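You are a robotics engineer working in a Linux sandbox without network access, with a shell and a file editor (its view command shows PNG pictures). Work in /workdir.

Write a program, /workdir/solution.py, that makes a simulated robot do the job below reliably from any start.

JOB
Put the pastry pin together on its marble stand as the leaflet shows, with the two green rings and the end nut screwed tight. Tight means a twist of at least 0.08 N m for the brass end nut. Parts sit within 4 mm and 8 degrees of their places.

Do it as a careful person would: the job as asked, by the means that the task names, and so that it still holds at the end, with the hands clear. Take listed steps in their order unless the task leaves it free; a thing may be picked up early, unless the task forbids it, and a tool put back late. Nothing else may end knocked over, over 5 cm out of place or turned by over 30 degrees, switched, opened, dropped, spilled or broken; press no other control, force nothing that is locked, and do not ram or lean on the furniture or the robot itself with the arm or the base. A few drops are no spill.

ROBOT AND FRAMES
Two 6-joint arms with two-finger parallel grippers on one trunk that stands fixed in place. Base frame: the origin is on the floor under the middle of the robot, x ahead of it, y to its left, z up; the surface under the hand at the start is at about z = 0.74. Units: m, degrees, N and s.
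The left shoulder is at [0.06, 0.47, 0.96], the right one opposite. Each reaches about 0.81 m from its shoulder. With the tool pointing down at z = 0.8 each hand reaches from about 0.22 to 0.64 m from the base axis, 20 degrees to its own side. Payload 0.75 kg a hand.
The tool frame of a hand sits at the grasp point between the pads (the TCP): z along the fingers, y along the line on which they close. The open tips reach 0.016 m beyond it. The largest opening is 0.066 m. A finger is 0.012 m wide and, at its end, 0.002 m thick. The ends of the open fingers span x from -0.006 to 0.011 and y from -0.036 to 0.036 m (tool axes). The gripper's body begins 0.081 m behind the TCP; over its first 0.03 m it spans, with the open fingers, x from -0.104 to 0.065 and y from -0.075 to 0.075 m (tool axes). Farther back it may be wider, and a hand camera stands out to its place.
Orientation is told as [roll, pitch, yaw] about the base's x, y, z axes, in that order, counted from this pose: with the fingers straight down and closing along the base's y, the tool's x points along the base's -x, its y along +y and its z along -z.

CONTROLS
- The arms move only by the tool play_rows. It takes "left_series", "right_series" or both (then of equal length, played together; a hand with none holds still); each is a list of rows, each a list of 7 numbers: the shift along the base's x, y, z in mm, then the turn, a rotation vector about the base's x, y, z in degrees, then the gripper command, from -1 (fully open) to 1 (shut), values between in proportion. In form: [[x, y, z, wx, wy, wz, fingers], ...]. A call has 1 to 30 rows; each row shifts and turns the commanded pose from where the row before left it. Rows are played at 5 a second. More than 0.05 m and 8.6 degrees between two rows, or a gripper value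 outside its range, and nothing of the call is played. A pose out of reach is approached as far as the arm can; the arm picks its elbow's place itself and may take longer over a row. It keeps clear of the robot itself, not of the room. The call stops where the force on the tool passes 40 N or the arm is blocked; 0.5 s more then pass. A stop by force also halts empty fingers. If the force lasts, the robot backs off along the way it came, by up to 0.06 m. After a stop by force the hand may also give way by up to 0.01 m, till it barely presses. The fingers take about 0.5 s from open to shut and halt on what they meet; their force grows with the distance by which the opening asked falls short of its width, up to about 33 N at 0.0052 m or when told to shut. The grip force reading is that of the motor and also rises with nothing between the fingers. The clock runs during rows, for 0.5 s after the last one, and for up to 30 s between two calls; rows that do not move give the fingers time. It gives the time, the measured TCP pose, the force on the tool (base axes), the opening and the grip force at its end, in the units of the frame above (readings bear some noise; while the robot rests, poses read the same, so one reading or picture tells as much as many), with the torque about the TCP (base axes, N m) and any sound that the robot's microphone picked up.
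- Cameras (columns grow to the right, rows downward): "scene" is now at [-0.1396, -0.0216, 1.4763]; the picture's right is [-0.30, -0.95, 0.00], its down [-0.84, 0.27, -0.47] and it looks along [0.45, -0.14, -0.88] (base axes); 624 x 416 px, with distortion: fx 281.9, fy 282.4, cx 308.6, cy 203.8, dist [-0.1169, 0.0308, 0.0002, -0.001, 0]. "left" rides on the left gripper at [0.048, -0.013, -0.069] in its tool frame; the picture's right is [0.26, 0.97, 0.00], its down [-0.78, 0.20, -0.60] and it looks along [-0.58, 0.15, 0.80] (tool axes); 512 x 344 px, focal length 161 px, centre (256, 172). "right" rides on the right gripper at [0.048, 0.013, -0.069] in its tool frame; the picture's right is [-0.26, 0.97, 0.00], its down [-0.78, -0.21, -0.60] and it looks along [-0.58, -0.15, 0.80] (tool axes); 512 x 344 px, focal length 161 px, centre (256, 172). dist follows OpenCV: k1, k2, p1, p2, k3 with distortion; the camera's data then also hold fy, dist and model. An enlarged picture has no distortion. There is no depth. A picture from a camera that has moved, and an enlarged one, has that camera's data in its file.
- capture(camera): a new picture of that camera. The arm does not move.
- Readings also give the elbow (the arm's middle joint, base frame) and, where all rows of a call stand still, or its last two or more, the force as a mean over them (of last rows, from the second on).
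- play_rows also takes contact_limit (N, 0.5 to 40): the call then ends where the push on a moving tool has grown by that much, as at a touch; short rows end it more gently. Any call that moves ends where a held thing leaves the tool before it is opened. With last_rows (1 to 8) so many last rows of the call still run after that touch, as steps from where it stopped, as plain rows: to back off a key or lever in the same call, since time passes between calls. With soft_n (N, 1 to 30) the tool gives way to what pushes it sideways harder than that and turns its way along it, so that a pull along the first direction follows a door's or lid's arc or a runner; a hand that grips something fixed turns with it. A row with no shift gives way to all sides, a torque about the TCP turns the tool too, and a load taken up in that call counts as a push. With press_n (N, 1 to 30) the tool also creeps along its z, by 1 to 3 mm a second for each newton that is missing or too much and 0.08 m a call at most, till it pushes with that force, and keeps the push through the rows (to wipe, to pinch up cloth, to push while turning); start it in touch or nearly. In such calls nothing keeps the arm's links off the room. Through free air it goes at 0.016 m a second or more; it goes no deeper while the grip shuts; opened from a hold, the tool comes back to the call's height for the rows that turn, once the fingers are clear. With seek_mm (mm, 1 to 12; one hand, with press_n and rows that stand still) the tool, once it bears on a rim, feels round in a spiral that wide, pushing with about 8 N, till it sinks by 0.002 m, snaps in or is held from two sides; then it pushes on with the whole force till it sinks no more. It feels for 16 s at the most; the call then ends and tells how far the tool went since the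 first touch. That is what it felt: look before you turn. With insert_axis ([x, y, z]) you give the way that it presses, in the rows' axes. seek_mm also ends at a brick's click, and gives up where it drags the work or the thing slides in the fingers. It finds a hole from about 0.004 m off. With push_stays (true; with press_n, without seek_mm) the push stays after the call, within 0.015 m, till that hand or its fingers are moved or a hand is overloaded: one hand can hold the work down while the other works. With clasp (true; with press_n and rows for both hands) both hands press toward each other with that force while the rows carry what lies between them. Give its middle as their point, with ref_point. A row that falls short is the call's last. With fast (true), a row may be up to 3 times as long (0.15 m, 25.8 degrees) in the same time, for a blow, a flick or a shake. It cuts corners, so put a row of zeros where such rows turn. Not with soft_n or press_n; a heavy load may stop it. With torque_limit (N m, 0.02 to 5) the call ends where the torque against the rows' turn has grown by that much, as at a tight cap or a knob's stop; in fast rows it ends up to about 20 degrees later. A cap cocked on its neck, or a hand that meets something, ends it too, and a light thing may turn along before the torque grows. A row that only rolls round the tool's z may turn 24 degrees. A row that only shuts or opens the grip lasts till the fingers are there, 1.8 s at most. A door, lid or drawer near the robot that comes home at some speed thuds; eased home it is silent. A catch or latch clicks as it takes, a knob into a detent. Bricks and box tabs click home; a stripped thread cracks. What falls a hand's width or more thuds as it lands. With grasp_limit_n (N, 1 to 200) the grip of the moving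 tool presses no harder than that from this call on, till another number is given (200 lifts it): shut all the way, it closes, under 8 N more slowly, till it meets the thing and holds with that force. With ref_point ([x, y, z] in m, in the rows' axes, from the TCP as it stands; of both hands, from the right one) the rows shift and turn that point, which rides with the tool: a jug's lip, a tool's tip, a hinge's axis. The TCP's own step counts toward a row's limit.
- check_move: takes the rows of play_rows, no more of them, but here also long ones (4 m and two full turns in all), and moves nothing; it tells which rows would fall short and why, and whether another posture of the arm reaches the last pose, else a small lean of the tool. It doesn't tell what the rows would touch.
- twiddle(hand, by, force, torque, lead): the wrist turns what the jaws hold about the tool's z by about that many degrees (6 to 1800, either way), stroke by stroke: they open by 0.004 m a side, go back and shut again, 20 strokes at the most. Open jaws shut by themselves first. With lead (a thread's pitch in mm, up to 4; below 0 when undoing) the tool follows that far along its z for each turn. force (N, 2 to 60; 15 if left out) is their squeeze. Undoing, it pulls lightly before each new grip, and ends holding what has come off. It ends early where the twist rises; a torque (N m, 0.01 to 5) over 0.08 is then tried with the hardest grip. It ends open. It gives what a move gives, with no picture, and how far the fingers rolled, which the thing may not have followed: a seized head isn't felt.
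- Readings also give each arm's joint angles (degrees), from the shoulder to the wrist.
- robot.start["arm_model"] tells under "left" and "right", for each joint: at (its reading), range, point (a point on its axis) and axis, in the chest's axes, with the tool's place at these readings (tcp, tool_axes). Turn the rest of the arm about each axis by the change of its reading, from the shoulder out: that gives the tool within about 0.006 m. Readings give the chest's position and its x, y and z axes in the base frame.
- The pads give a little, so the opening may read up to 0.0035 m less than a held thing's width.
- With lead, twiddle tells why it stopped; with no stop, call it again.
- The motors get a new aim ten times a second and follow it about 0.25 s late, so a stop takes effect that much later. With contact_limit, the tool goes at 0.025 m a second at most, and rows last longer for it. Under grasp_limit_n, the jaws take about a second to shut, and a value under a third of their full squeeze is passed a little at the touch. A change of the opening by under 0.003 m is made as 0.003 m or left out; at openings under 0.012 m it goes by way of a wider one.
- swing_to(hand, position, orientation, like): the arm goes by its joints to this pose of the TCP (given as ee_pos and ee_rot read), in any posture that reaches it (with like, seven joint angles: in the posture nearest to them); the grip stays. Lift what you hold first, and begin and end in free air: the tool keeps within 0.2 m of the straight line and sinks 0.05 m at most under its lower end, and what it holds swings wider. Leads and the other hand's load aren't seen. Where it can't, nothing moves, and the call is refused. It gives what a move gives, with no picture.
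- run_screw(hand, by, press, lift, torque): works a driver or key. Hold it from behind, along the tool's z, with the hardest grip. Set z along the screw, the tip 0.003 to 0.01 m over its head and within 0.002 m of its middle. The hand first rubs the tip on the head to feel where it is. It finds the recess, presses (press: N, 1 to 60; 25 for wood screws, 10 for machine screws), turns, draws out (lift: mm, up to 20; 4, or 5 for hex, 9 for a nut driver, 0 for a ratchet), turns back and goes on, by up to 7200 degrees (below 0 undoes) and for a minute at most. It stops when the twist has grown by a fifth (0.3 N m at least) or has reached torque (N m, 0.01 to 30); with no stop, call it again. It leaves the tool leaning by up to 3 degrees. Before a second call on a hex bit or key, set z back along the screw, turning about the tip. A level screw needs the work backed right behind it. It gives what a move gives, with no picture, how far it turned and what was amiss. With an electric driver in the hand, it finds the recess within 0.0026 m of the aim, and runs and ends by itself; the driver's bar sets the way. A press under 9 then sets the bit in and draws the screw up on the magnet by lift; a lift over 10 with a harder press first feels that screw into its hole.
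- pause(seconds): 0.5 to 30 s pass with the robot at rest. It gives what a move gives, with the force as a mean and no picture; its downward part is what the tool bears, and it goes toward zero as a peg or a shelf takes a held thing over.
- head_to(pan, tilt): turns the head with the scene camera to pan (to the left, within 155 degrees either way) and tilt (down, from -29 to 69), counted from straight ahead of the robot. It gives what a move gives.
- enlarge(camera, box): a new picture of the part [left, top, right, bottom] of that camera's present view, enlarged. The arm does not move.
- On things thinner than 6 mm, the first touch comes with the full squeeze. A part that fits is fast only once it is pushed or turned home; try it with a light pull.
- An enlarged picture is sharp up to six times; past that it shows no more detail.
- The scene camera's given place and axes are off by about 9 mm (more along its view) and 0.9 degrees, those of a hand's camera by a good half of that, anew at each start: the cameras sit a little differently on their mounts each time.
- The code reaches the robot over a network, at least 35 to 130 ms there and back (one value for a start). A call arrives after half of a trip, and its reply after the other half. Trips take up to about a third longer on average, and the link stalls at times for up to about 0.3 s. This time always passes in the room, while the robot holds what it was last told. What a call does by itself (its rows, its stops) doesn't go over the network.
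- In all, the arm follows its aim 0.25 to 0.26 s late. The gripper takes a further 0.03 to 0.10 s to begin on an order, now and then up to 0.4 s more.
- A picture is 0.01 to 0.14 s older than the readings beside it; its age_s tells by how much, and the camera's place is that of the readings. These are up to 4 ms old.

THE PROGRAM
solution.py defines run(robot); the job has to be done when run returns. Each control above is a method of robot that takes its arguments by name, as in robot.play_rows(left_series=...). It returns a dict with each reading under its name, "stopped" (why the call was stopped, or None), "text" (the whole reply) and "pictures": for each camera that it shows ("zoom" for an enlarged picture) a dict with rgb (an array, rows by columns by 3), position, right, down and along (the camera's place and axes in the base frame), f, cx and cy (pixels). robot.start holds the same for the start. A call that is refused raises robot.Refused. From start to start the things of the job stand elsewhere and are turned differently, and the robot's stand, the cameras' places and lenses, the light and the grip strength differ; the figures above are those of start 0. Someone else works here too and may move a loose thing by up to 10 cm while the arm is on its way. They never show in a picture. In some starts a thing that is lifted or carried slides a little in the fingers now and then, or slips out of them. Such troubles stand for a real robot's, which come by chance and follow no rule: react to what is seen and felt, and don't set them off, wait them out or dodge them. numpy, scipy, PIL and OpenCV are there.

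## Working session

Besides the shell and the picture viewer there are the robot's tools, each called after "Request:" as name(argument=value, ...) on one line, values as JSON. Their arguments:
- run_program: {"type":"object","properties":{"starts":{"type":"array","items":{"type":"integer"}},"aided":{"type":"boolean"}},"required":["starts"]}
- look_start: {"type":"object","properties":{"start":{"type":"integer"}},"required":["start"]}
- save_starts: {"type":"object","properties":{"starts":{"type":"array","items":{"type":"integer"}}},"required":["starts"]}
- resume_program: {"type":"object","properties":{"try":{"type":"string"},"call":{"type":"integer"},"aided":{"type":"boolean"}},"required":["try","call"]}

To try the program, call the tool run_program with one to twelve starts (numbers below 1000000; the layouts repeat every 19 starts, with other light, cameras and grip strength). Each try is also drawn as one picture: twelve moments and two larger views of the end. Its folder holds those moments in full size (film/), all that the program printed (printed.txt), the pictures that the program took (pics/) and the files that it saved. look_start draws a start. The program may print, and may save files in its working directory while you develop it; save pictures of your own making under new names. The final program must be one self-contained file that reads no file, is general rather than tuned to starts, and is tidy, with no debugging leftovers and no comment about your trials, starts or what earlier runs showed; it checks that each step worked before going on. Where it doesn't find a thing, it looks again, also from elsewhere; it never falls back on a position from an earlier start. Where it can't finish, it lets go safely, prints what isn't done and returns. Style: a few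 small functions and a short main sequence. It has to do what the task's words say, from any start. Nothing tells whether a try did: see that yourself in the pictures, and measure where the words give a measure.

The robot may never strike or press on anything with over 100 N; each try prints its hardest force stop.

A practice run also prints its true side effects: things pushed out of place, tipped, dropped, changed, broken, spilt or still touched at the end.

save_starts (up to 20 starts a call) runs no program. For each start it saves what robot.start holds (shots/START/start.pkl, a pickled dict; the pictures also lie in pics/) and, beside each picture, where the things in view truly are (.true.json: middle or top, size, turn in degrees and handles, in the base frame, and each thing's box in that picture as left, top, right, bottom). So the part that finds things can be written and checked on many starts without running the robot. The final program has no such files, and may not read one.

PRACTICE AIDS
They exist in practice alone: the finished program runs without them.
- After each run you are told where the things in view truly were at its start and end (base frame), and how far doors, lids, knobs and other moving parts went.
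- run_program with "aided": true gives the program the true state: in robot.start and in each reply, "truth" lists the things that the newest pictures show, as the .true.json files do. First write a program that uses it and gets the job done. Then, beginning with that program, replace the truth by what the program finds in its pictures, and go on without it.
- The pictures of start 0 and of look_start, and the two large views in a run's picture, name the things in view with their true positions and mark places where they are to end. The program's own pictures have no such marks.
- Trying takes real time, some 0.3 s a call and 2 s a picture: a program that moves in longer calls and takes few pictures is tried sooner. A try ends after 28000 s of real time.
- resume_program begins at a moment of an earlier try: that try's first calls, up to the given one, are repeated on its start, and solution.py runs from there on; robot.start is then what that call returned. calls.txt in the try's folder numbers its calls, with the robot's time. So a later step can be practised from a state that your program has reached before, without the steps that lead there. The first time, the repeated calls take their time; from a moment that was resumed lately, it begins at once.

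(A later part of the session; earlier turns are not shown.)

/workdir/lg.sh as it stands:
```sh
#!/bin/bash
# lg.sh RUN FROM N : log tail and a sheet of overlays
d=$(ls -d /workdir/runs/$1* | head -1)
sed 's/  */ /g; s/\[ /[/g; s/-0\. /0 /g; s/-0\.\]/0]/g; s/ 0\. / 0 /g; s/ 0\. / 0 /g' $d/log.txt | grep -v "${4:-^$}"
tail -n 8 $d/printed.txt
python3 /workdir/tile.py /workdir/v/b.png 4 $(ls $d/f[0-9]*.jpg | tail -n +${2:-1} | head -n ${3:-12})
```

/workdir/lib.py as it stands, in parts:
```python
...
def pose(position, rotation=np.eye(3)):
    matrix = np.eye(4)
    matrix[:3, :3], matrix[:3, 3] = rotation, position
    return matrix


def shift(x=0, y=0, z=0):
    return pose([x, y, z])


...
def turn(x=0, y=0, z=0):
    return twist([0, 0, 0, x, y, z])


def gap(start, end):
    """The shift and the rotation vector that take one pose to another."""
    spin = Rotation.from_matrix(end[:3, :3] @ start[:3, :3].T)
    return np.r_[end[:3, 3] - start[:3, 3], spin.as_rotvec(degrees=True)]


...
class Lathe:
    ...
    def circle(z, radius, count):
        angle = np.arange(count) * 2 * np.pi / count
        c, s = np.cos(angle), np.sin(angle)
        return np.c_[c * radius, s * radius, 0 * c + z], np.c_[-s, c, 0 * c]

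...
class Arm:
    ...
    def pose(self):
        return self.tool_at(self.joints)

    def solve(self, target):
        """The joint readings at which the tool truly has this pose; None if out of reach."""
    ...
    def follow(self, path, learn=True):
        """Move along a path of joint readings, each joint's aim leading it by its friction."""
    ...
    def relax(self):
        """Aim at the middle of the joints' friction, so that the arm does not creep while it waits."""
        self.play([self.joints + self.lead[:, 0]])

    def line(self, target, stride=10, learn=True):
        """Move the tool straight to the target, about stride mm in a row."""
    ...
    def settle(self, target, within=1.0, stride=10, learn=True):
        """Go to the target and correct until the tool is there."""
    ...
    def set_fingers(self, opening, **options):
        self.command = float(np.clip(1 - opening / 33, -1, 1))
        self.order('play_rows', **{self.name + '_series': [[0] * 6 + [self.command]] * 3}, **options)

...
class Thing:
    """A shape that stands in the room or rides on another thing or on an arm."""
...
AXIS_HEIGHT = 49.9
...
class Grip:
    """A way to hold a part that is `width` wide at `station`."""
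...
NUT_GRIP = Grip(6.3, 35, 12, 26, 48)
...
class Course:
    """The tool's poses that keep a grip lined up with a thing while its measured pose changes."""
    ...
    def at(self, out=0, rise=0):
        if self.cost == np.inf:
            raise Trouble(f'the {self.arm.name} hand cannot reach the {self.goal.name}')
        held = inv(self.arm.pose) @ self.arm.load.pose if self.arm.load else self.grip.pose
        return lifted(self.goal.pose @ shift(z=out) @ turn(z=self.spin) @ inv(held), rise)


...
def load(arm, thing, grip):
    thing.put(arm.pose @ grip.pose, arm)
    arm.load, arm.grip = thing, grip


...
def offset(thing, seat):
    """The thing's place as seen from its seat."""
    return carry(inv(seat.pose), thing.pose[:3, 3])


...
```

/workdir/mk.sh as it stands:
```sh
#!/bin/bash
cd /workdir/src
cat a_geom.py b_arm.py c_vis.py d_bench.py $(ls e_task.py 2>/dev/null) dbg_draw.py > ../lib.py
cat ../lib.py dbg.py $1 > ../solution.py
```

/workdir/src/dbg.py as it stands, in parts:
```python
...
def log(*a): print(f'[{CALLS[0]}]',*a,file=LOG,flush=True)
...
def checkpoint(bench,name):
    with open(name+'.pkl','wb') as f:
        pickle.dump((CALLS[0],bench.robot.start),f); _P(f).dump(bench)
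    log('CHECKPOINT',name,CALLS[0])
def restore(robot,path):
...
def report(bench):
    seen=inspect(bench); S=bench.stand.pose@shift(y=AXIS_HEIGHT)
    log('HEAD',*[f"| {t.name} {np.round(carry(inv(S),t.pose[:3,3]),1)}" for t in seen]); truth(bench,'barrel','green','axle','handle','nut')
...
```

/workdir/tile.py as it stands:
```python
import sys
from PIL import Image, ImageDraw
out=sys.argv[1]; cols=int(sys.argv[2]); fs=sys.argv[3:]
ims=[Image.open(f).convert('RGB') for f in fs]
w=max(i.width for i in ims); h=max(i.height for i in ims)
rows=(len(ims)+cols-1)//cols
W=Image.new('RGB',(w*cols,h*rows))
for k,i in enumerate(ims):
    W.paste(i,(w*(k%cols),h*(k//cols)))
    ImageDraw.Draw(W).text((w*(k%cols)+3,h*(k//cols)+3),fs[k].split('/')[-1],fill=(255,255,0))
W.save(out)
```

```bash
cd /workdir && cat > src/x_a.py <<'E'

def run(robot):
    bench=restore(robot,'030_start0/c9'); L,R=bench.left,bench.right
    S=bench.stand.pose@shift(y=AXIS_HEIGHT)
    seat=Thing('s',place=S@turn(y=180)@shift(z=92))
    ns=Thing('s',place=S@shift(z=160))
    nc=Course(bench,L,ns,NUT_GRIP,(0,15),but=[bench.barrel,bench.axle,bench.handle,*bench.rings])
    G=Grip(50,80,8,25,50)
    def tool(spin,g=G): return seat.pose@turn(z=spin)@inv(g.pose)
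    def arc(a,b,learn,**o):
        _p=R.play
        if o: R.play=lambda aims:_p(aims,**o)
        try: R.follow([R.solve(tool(s)) for s in np.linspace(a,b,int(abs(b-a)/5)+2)[1:]],learn)
        except Trouble as e: log(e)
        R.__dict__.pop('play',None)
        log('arc',b,gap(R.pose,tool(b)).round(1),'nut',offset(bench.nut,nc.goal).round(1),L.reply['left_torque'][1],R.reply['right_ft_force'],R.reply['right_torque'])
        return min(np.arange(230,340),key=lambda s:norm(gap(R.pose,tool(s))[3:]))
    R.set_fingers(38); L.settle(nc.at(),stride=3); L.relax(); report(bench); now=240; stops=0
    for k in range(28):
        R.set_fingers(36); arc(now,330,True); R.set_fingers(0); now=arc(330,240,False,torque_limit=0.12)
        if k%6==5: report(bench)
        stops+=now>245
        if stops==3: break
    report(bench)
    checkpoint(bench,'c10')
E
./mk.sh x_a.py
```

```text
(no output)
```

Request:
resume_program(try="030_start0", call=302, aided=true)

```text
start 0: the program ran to its end; ended at 991 s after 135 calls; force stops 0; side effects: pin axle is still touched; pin nut is still touched; picture: runs/031_start0/film.png
truly, at the start (base frame, m): marble pin stand middle [0.475, -0.059, 0.762], turned -92.0 degrees; pin barrel middle [0.396, 0.02, 0.781], turned 179.0 degrees; green gauge ring middle [0.412, -0.172, 0.744], turned -97.0 degrees; green gauge ring middle [0.318, -0.255, 0.744], turned 119.0 degrees; handled axle middle [0.327, -0.029, 0.766], turned 85.0 degrees; loose pin handle middle [0.383, 0.217, 0.775], turned -93.0 degrees; brass end nut middle [0.322, 0.279, 0.749], turned 49.0 degrees; notched rest middle [0.365, -0.03, 0.754], turned -91.0 degrees; orange gauge ring middle [0.475, 0.215, 0.744], turned -90.0 degrees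; tamarind ball middle [0.39, 0.317, 0.755], turned -97.0 degrees; orange gauge ring middle [0.475, -0.245, 0.744], turned -90.0 degrees; coconut tart middle [0.475, 0.317, 0.751], turned -90.0 degrees; pastry pin leaflet middle [0.654, 0.035, 0.873], turned -97.0 degrees; coconut tart middle [0.39, 0.393, 0.751], turned -97.0 degrees; pink coconut square middle [0.56, 0.317, 0.754], turned -83.0 degrees; coconut drop middle [0.475, 0.393, 0.754], turned -90.0 degrees
truly, at the end (base frame, m): marble pin stand middle [0.474, -0.059, 0.762], turned -92.0 degrees; pin barrel middle [0.474, -0.063, 0.79], turned 46.0 degrees; green gauge ring middle [0.472, -0.148, 0.789], turned 178.0 degrees; green gauge ring middle [0.476, 0.022, 0.789], turned -2.0 degrees; handled axle middle [0.474, -0.059, 0.789], turned -180.0 degrees; loose pin handle middle [0.477, 0.062, 0.789], turned 179.0 degrees; brass end nut middle [0.478, 0.106, 0.79], turned -1.0 degrees; orange gauge ring middle [0.475, -0.245, 0.744], turned -90.0 degrees; orange gauge ring middle [0.475, 0.215, 0.744], turned -90.0 degrees; notched rest middle [0.366, -0.03, 0.754], turned -91.0 degrees; pastry pin leaflet middle [0.654, 0.035, 0.873], turned -97.0 degrees; coconut tart middle [0.475, 0.317, 0.751], turned -90.0 degrees; pink coconut square middle [0.56, 0.317, 0.754], turned -83.0 degrees; tamarind ball middle [0.39, 0.317, 0.755], turned -97.0 degrees; coconut drop middle [0.475, 0.393, 0.754], turned -90.0 degrees; pink coconut square middle [0.56, 0.393, 0.754], turned -83.0 degrees
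```

```bash
cd /workdir && ./lg.sh 031 1 4 'scene\|fingers\|arc 330' | cut -c1-300 | head -60
```

```text
[312] settle left [-1. -4.7 0.7]0.6 [-1.2 -3.7 0.4]0.3 [-1.1 -2. 0.6]0.3 [-0.5 -1.5 0.7]0.1 [-1.1 -1.3 0.3]0.2 [-0.9 -1.2 0.2]0.2 [0 -1.5 0.7]0.3 [-0.1 -1.4 0.5]0.3
[314] HEAD | barrel [0.4 0.2 0.8] | axle [-0.1 -0.5 -95.8] | loose handle [0.6 -0.4 91.3] | green ring [-0.4 -1.4 -84.8] | green ring [-0.1 0.3 86.6] | end nut [-0.2 -0.4 161.1]
[315] TRUE [0.475, -0.059, 0.762] 88.0 | pin barrel [0. 0.1 0 ] y22.0 t90 | green gauge ring [0. -0.9 -85.1] y178.0 t90 | green gauge ring [1. -0.9 86. ] y-2.0 t90 | handled axle [0 -0.9 -1. ] y178.0 t90 | loose pin handle [1.4 -1.9 125. ] y-2.0 t90 | brass end nut [1.9 -0.9 169. ] y-1.0 t90
[319] arc 240 [0.7 0.9 0.8 0.4 0.1 -0.2] nut [0.1 -0.3 -0.4] 0.06 [-12.2, -4.2, 2.1] [0.09, -0.25, 0.38]
[323] arc 240 [0.6 0.5 0.8 -0.1 0.4 -0.3] nut [0.2 0.1 -1. ] 0.02 [-9.8, -4.0, 1.7] [-0.14, -0.22, 0.14]
[327] arc 240 [-0.5 -0.7 -0.6 -0.3 0.3 -0.2] nut [0.7 0.2 -1.8] 0.05 [-11.4, -3.5, 2.9] [0.2, -0.19, -0.01]
[331] arc 240 [0.4 0.5 1.1 0 -0.3 -0.3] nut [0.7 0.5 -2. ] 0.07 [-10.8, -5.2, 2.3] [0.02, -0.21, 0.16]
[335] arc 240 [0.2 -0.1 0.5 -0.3 -0.4 -0.3] nut [0.6 0.7 -1.9] 0.04 [-12.3, -5.2, 2.9] [0.21, -0.2, 0.15]
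[339] arc 240 [0.9 0.4 0.7 -0.1 -0.1 -0.3] nut [0.9 1. -2.3] 0.04 [-12.2, -5.0, 2.1] [0.19, -0.23, 0.2]
[340] HEAD | barrel [0.5 0.2 -2.7] | axle [0.4 -1. -97.4] | loose handle [1. -0.4 88. ] | green ring [-0.6 -1.2 -88.4] | green ring [0.1 0.3 83.1] | end nut [1.2 1. 157.8]
[341] TRUE [0.475, -0.059, 0.762] 88.0 | pin barrel [0.9 0.1 -3. ] y90.0 t90 | green gauge ring [-0.1 -0.9 -88.1] y179.0 t90 | green gauge ring [1.9 -0.9 82. ] y-2.0 t90 | handled axle [0.9 0.1 -2. ] y-1.0 t90 | loose pin handle [2.3 -0.9 122. ] y-6.0 t90 | brass end nut [2.8 0.1 166. ] y-1.0 t90
[345] arc 240 [-0.3 -0.1 0.5 -0.1 0 -0.3] nut [0.9 1.1 -2.4] 0.05 [-13.2, -4.7, 2.0] [0.12, -0.21, 0.06]
[349] arc 240 [0 0.1 0.6 -0.1 -0.3 -0.2] nut [0.9 1.1 -2.3] 0.01 [-13.7, -4.7, 1.8] [0.12, -0.23, 0.11]
[353] arc 240 [0.1 -0.5 0.6 -0.4 -0.2 -0.3] nut [1.1 1.2 -2.8] 0.05 [-13.1, -5.2, 2.0] [0.24, -0.26, 0.08]
[357] arc 240 [0.3 0.3 0.5 -0.3 0 -0.3] nut [1.1 1.1 -2.7] 0.03 [-10.3, -4.7, 1.8] [0.03, -0.23, 0.15]
[361] arc 240 [0.3 -0.3 0.7 0 0 -0.4] nut [1.1 1.2 -2.7] 0.04 [-12.1, -5.0, 1.3] [0.11, -0.26, 0.15]
[365] arc 240 [-0.5 0 0.5 -0.2 0.1 -0.3] nut [1. 1.2 -2.5] 0.05 [-10.8, -4.8, 2.9] [0.01, -0.19, 0.14]
[366] HEAD | barrel [0.6 0.2 -3. ] | axle [0.2 -1. -95.6] | loose handle [1.1 -0.2 87.8] | green ring [-0.6 -1.2 -88.6] | green ring [0.1 0.4 82.9] | end nut [1.1 1.5 157.4]
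[367] TRUE [0.475, -0.059, 0.762] 88.0 | pin barrel [0.9 0.1 -4. ] y98.0 t90 | green gauge ring [-0.1 -0.9 -89.1] y178.0 t90 | green gauge ring [0.9 -0.9 82. ] y-2.0 t90 | handled axle [1. -0.9 -1. ] y180.0 t90 | loose pin handle [2.3 0.1 122. ] y-2.0 t90 | brass end nut [2.8 1.1 166. ] y-1.0 t90
[371] arc 240 [0.5 -0.4 1. -0.3 -0.1 -0.6] nut [1.1 1.5 -2.5] 0.06 [-13.1, -5.5, 2.1] [0.1, -0.24, 0.33]
[375] arc 240 [0.8 -0.1 0.7 -0.1 -0.3 -0.4] nut [1.1 1.6 -3. ] 0.03 [-11.0, -5.4, 2.5] [-0.05, -0.24, 0.15]
[379] arc 240 [0.1 0.1 0.3 0 0.2 -0.3] nut [0.9 1.7 -3. ] 0.02 [-11.3, -4.1, 3.0] [0.14, -0.21, 0.27]
[383] arc 240 [1.1 0 1.1 0.1 -0.1 -0.3] nut [1.1 1.7 -3.3] 0.1 [-11.1, -4.7, 2.6] [0.08, -0.33, 0.14]
[387] arc 240 [1.7 -0.3 3.3 -0.1 -0.2 -0.4] nut [0.9 1.7 -2.7] 0.28 [-13.7, -6.1, 1.4] [0.08, -0.49, 0.21]
[391] arc 240 [0.9 -0.8 2.5 -0.3 0 -0.5] nut [0.7 1.7 -2.6] 0.3 [-13.1, -5.7, 1.4] [-0.03, -0.53, 0.1]
[392] HEAD | barrel [0.5 0.2 -3.5] | axle [0.1 -1. -94.3] | loose handle [1.5 -0.2 87.4] | green ring [-0.6 -1.4 -89. ] | green ring [0. 0.6 82.4] | end nut [0.7 1.1 157.5]
[393] TRUE [0.474, -0.059, 0.762] 88.0 | pin barrel [-0.1 0.1 -4. ] y37.0 t90 | green gauge ring [-1.1 -0.9 -89. ] y178.0 t90 | green gauge ring [-0.2 -0.9 81.1] y-2.0 t90 | handled axle [0. -0.9 1. ] y-180.0 t90 | loose pin handle [1.3 -0.9 122. ] y179.0 t90 | brass end nut [1.8 0.1 166. ] y-1.0 t9
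[397] arc 240 [0.2 0 1. -0.2 0.1 -0.4] nut [0.8 1. -2.8] 0.32 [-13.9, -5.8, 1.8] [0.1, -0.5, 0.0]
[401] arc 240 [0.2 -1.3 1.1 -0.5 0 -0.3] nut [0.9 1. -2.7] 0.29 [-13.1, -5.0, 1.3] [0.04, -0.55, 0.08]
[405] arc 240 [0.4 -1.2 1.3 0.1 0.1 -0.5] nut [0.9 1.1 -3.1] 0.31 [-13.4, -6.0, 0.8] [0.06, -0.58, 0.16]
[409] arc 240 [1.3 -0.4 2.9 0.1 -0.2 -0.6] nut [0.9 1.1 -3. ] 0.28 [-12.7, -4.8, 1.0] [-0.05, -0.5, 0.22]
[413] arc 240 [0.5 -0.6 1.3 -0.1 0.1 -0.5] nut [0.7 1. -2.6] 0.27 [-12.6, -5.3, 1.7] [-0.05, -0.47, 0.08]
[417] arc 240 [0.6 -0.4 1.2 -0.3 0 -0.4] nut [0.9 1. -2.8] 0.3 [-13.4, -5.6, 0.4] [0.0, -0.55, 0.06]
[418] HEAD | barrel [0.6 0.3 -3.6] | axle [0.1 -1.1 -94.5] | loose handle [1.6 0.1 87.3] | green ring [-0.6 -1.6 -89.5] | green ring [0.1 0.7 81.5] | end nut [0.9 0.5 157.4]
[419] TRUE [0.474, -0.059, 0.762] 88.0 | pin barrel [-0.2 0.1 -5. ] y86.0 t90 | green gauge ring [-1.1 -0.9 -89. ] y178.0 t90 | green gauge ring [0.8 -0.9 80. ] y-2.0 t90 | handled axle [0. -0.9 1. ] y-180.0 t90 | loose pin handle [1.3 -0.9 122. ] y179.0 t90 | brass end nut [1.8 0.1 166. ] y-1.0 t90
[423] arc 240 [0.5 -0.8 1.3 -0.1 0.4 -0.5] nut [1.1 0.5 -2.9] 0.32 [-13.3, -5.3, 2.2] [-0.01, -0.56, 0.09]
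[427] arc 240 [1.3 -0.5 1.8 -0.1 0 -0.4] nut [1. 0.5 -2.8] 0.34 [-11.2, -5.0, 2.3] [0.04, -0.57, 0.2]
[431] arc 240 [1.6 -0.6 2.2 -0.1 0.1 -0.5] nut [0.9 0.5 -2.5] 0.32 [-12.8, -5.1, 1.5] [-0.01, -0.54, 0.14]
[435] arc 240 [0.2 -1. 0.9 0.1 0.4 -0.5] nut [0.9 0.7 -2.7] 0.31 [-13.8, -5.9, 1.5] [0.06, -0.56, 0.14]
[436] HEAD | barrel [0.7 0.4 -3.6] | axle [0.1 -0.9 -94.6] | loose handle [1.7 0.6 86.8] | green ring [-0.7 -1.4 -89.2] | green ring [0.1 0.8 81.6] | end nut [0.8 1. 157.1]
[437] TRUE [0.474, -0.059, 0.762] 88.0 | pin barrel [-0.1 0.1 -4. ] y46.0 t90 | green gauge ring [-1.1 -0.9 -89. ] y178.0 t90 | green gauge ring [0.8 -0.9 81. ] y-2.0 t90 | handled axle [0. -0.9 0 ] y-180.0 t90 | loose pin handle [1.2 -0.9 121. ] y179.0 t90 | brass end nut [1.8 0.1 165. ] y-1.0 t90
[437] CHECKPOINT c10 437
```

```bash
cd /workdir && grep -n torque_limit runs/031_start0/raw.txt | tail -1 | cut -c1-300; sed -n '/^43[45] /,+1p' runs/031_start0/raw.txt | cut -c1-900; cat > plan.py <<'E'
import json,glob,cv2,numpy as np
ims=[]
for n in range(19):
    T={}
    for f in glob.glob(f'shots/{n}/pics/*.true.json'):
        for t in json.load(open(f))['things']: T[(t['name'],tuple(t['centre']))]=t
    im=np.full((260,490,3),255,np.uint8)
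    P=lambda x,y:(int(245-y*500),int(400-x*500)-25)
    for t in T.values():
        x,y,_=t['centre']; s=t['size']; a=np.radians(t['yaw']); nm=t['name']
        col={'green':(0,160,0),'loose':(0,0,200),'brass':(0,170,220),'marbl':(200,0,0),'pin b':(100,150,200),'handl':(120,0,120)}.get(nm[:5],(150,150,150))
        if t['tilt']>45: u=np.array([-np.sin(a),np.cos(a)]) if nm[:5]=='pin b' else np.array([np.cos(a),np.sin(a)]); u=u if abs(u[1])>0.7 else u[::-1]*[1,-1]; l,w=s[2],s[0]
        else: u=np.array([np.cos(a),np.sin(a)]); l,w=s[0],s[1]
        v=u[::-1]*[1,-1]; c=np.array([x,y])
        if abs(l-w)<0.005: cv2.circle(im,P(x,y),int(l*250),col,-1 if col!=(150,150,150) else 1)
        else: cv2.polylines(im,[np.array([P(*(c+i*u*l/2+j*v*w/2)) for i,j in((1,1),(1,-1),(-1,-1),(-1,1))])],True,col,1)
        if nm[:5]=='marbl': cv2.line(im,P(*(c+u*.26)),P(*(c-u*.26)),col,1)
    cv2.putText(im,str(n),(3,20),0,0.7,(0,0,0),2); cv2.rectangle(im,(0,0),(489,259),(0,0,0),1); ims.append(im)
ims.append(ims[0]*0)
cv2.imwrite('v/a.png',np.vstack([np.hstack(ims[k:k+4]) for k in range(0,20,4)]))
E
python3 plan.py
```

```text
265:435 play_rows {'right_series': (22, [[9.3, 1.8, 14.6, 1.3, -1.44, -0.65, 1.0], [1.6, -0.3, 1.3, 0.29, 4.93, 0.2, 1.0]]), 'torque_limit': 0.12} 
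434 play_rows {'right_series': (3, [[0, 0, 0, 0, 0, 0, 1.0], [0, 0, 0, 0, 0, 0, 1.0]])} 
    time_s: 984.7 | left_ee_pos: [0.4868, 0.1172, 0.8061] | left_ee_rot: [-3.6, -58.5, -85.3] | left_ft_force: [1.3, -0.7, -1.3] | left_mean force: [0.63, -0.52, -0.91] | left_torque: [0.05, 0.07, 0.04] | left_gripper_width: 0.025 | left_grasp_force: 30.4 | left_joint angles: [23.2, 45.5, 0.0, 90.8, 81.8, 52.0, -124.6] | left_elbow: [0.295, 0.3689, 1.1279] | right_ee_pos: [0.463, -0.2034, 0.7922] | right_ee_rot: [-60.3, -4.8, 96.3] | right_ft_force: [2.6, 0.9, 2.6] | right_mean force: [2.12, 1.24, 3.12] | right_torque: [-0.06, 0.19, 0.1] | right_gripper_width: 0.0239 | right_grasp_force: 33.3 | right_joint angles: [45.9, 35.4, 0.0, 123.0, -131.7, 44.4, 77.0] | right_elbow: [0.2152, -0.31, 1.1699] | right joints allow a turn about the tool's z of: [90.0, -250.0] | chest position: [-0.0001, -0.0, 0.96] | chest axes: [[1.0, 0.0, 0.0], [0.0, 1.0, 0.0], [0.0, 0.0, 1.0]] | head pan, tilt: [0.1
435 play_rows {'right_series': (22, [[9.3, 1.8, 14.6, 1.3, -1.44, -0.65, 1.0], [1.6, -0.3, 1.3, 0.29, 4.93, 0.2, 1.0]]), 'torque_limit': 0.12} 
    time_s: 989.8 | left_ee_pos: [0.4866, 0.1169, 0.8062] | left_ee_rot: [-4.0, -58.5, -84.8] | left_ft_force: [0.5, -0.9, -1.0] | left_mean force: [0.05, -0.66, -0.64] | left_torque: [0.08, 0.31, 0.03] | left_gripper_width: 0.025 | left_grasp_force: 31.3 | left_joint angles: [23.3, 45.5, 0.0, 90.9, 81.9, 52.0, -124.4] | left_elbow: [0.295, 0.3689, 1.1279] | right_ee_pos: [0.4752, -0.1984, 0.7971] | right_ee_rot: [30.3, -9.6, 83.8] | right_ft_force: [-13.8, -5.9, 1.5] | right_mean force: [-12.67, -4.96, 1.78] | right_torque: [0.06, -0.56, 0.14] | right_gripper_width: 0.0239 | right_grasp_force: 33.3 | right_joint angles: [24.4, 56.4, 0.0, 54.9, 22.3, 91.5, -66.1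] | right_elbow: [0.3179, -0.3531, 1.076] | right joints allow a turn about the tool's z of: [240.0, -110.0] | chest position: [-0.0001, -0.0, 0.96] | chest axes: [[1.0, 0.0, 0.0], [0.0, 1.0, 0.0], [0.0, 0.0, 1.0]] | head pan, til
```

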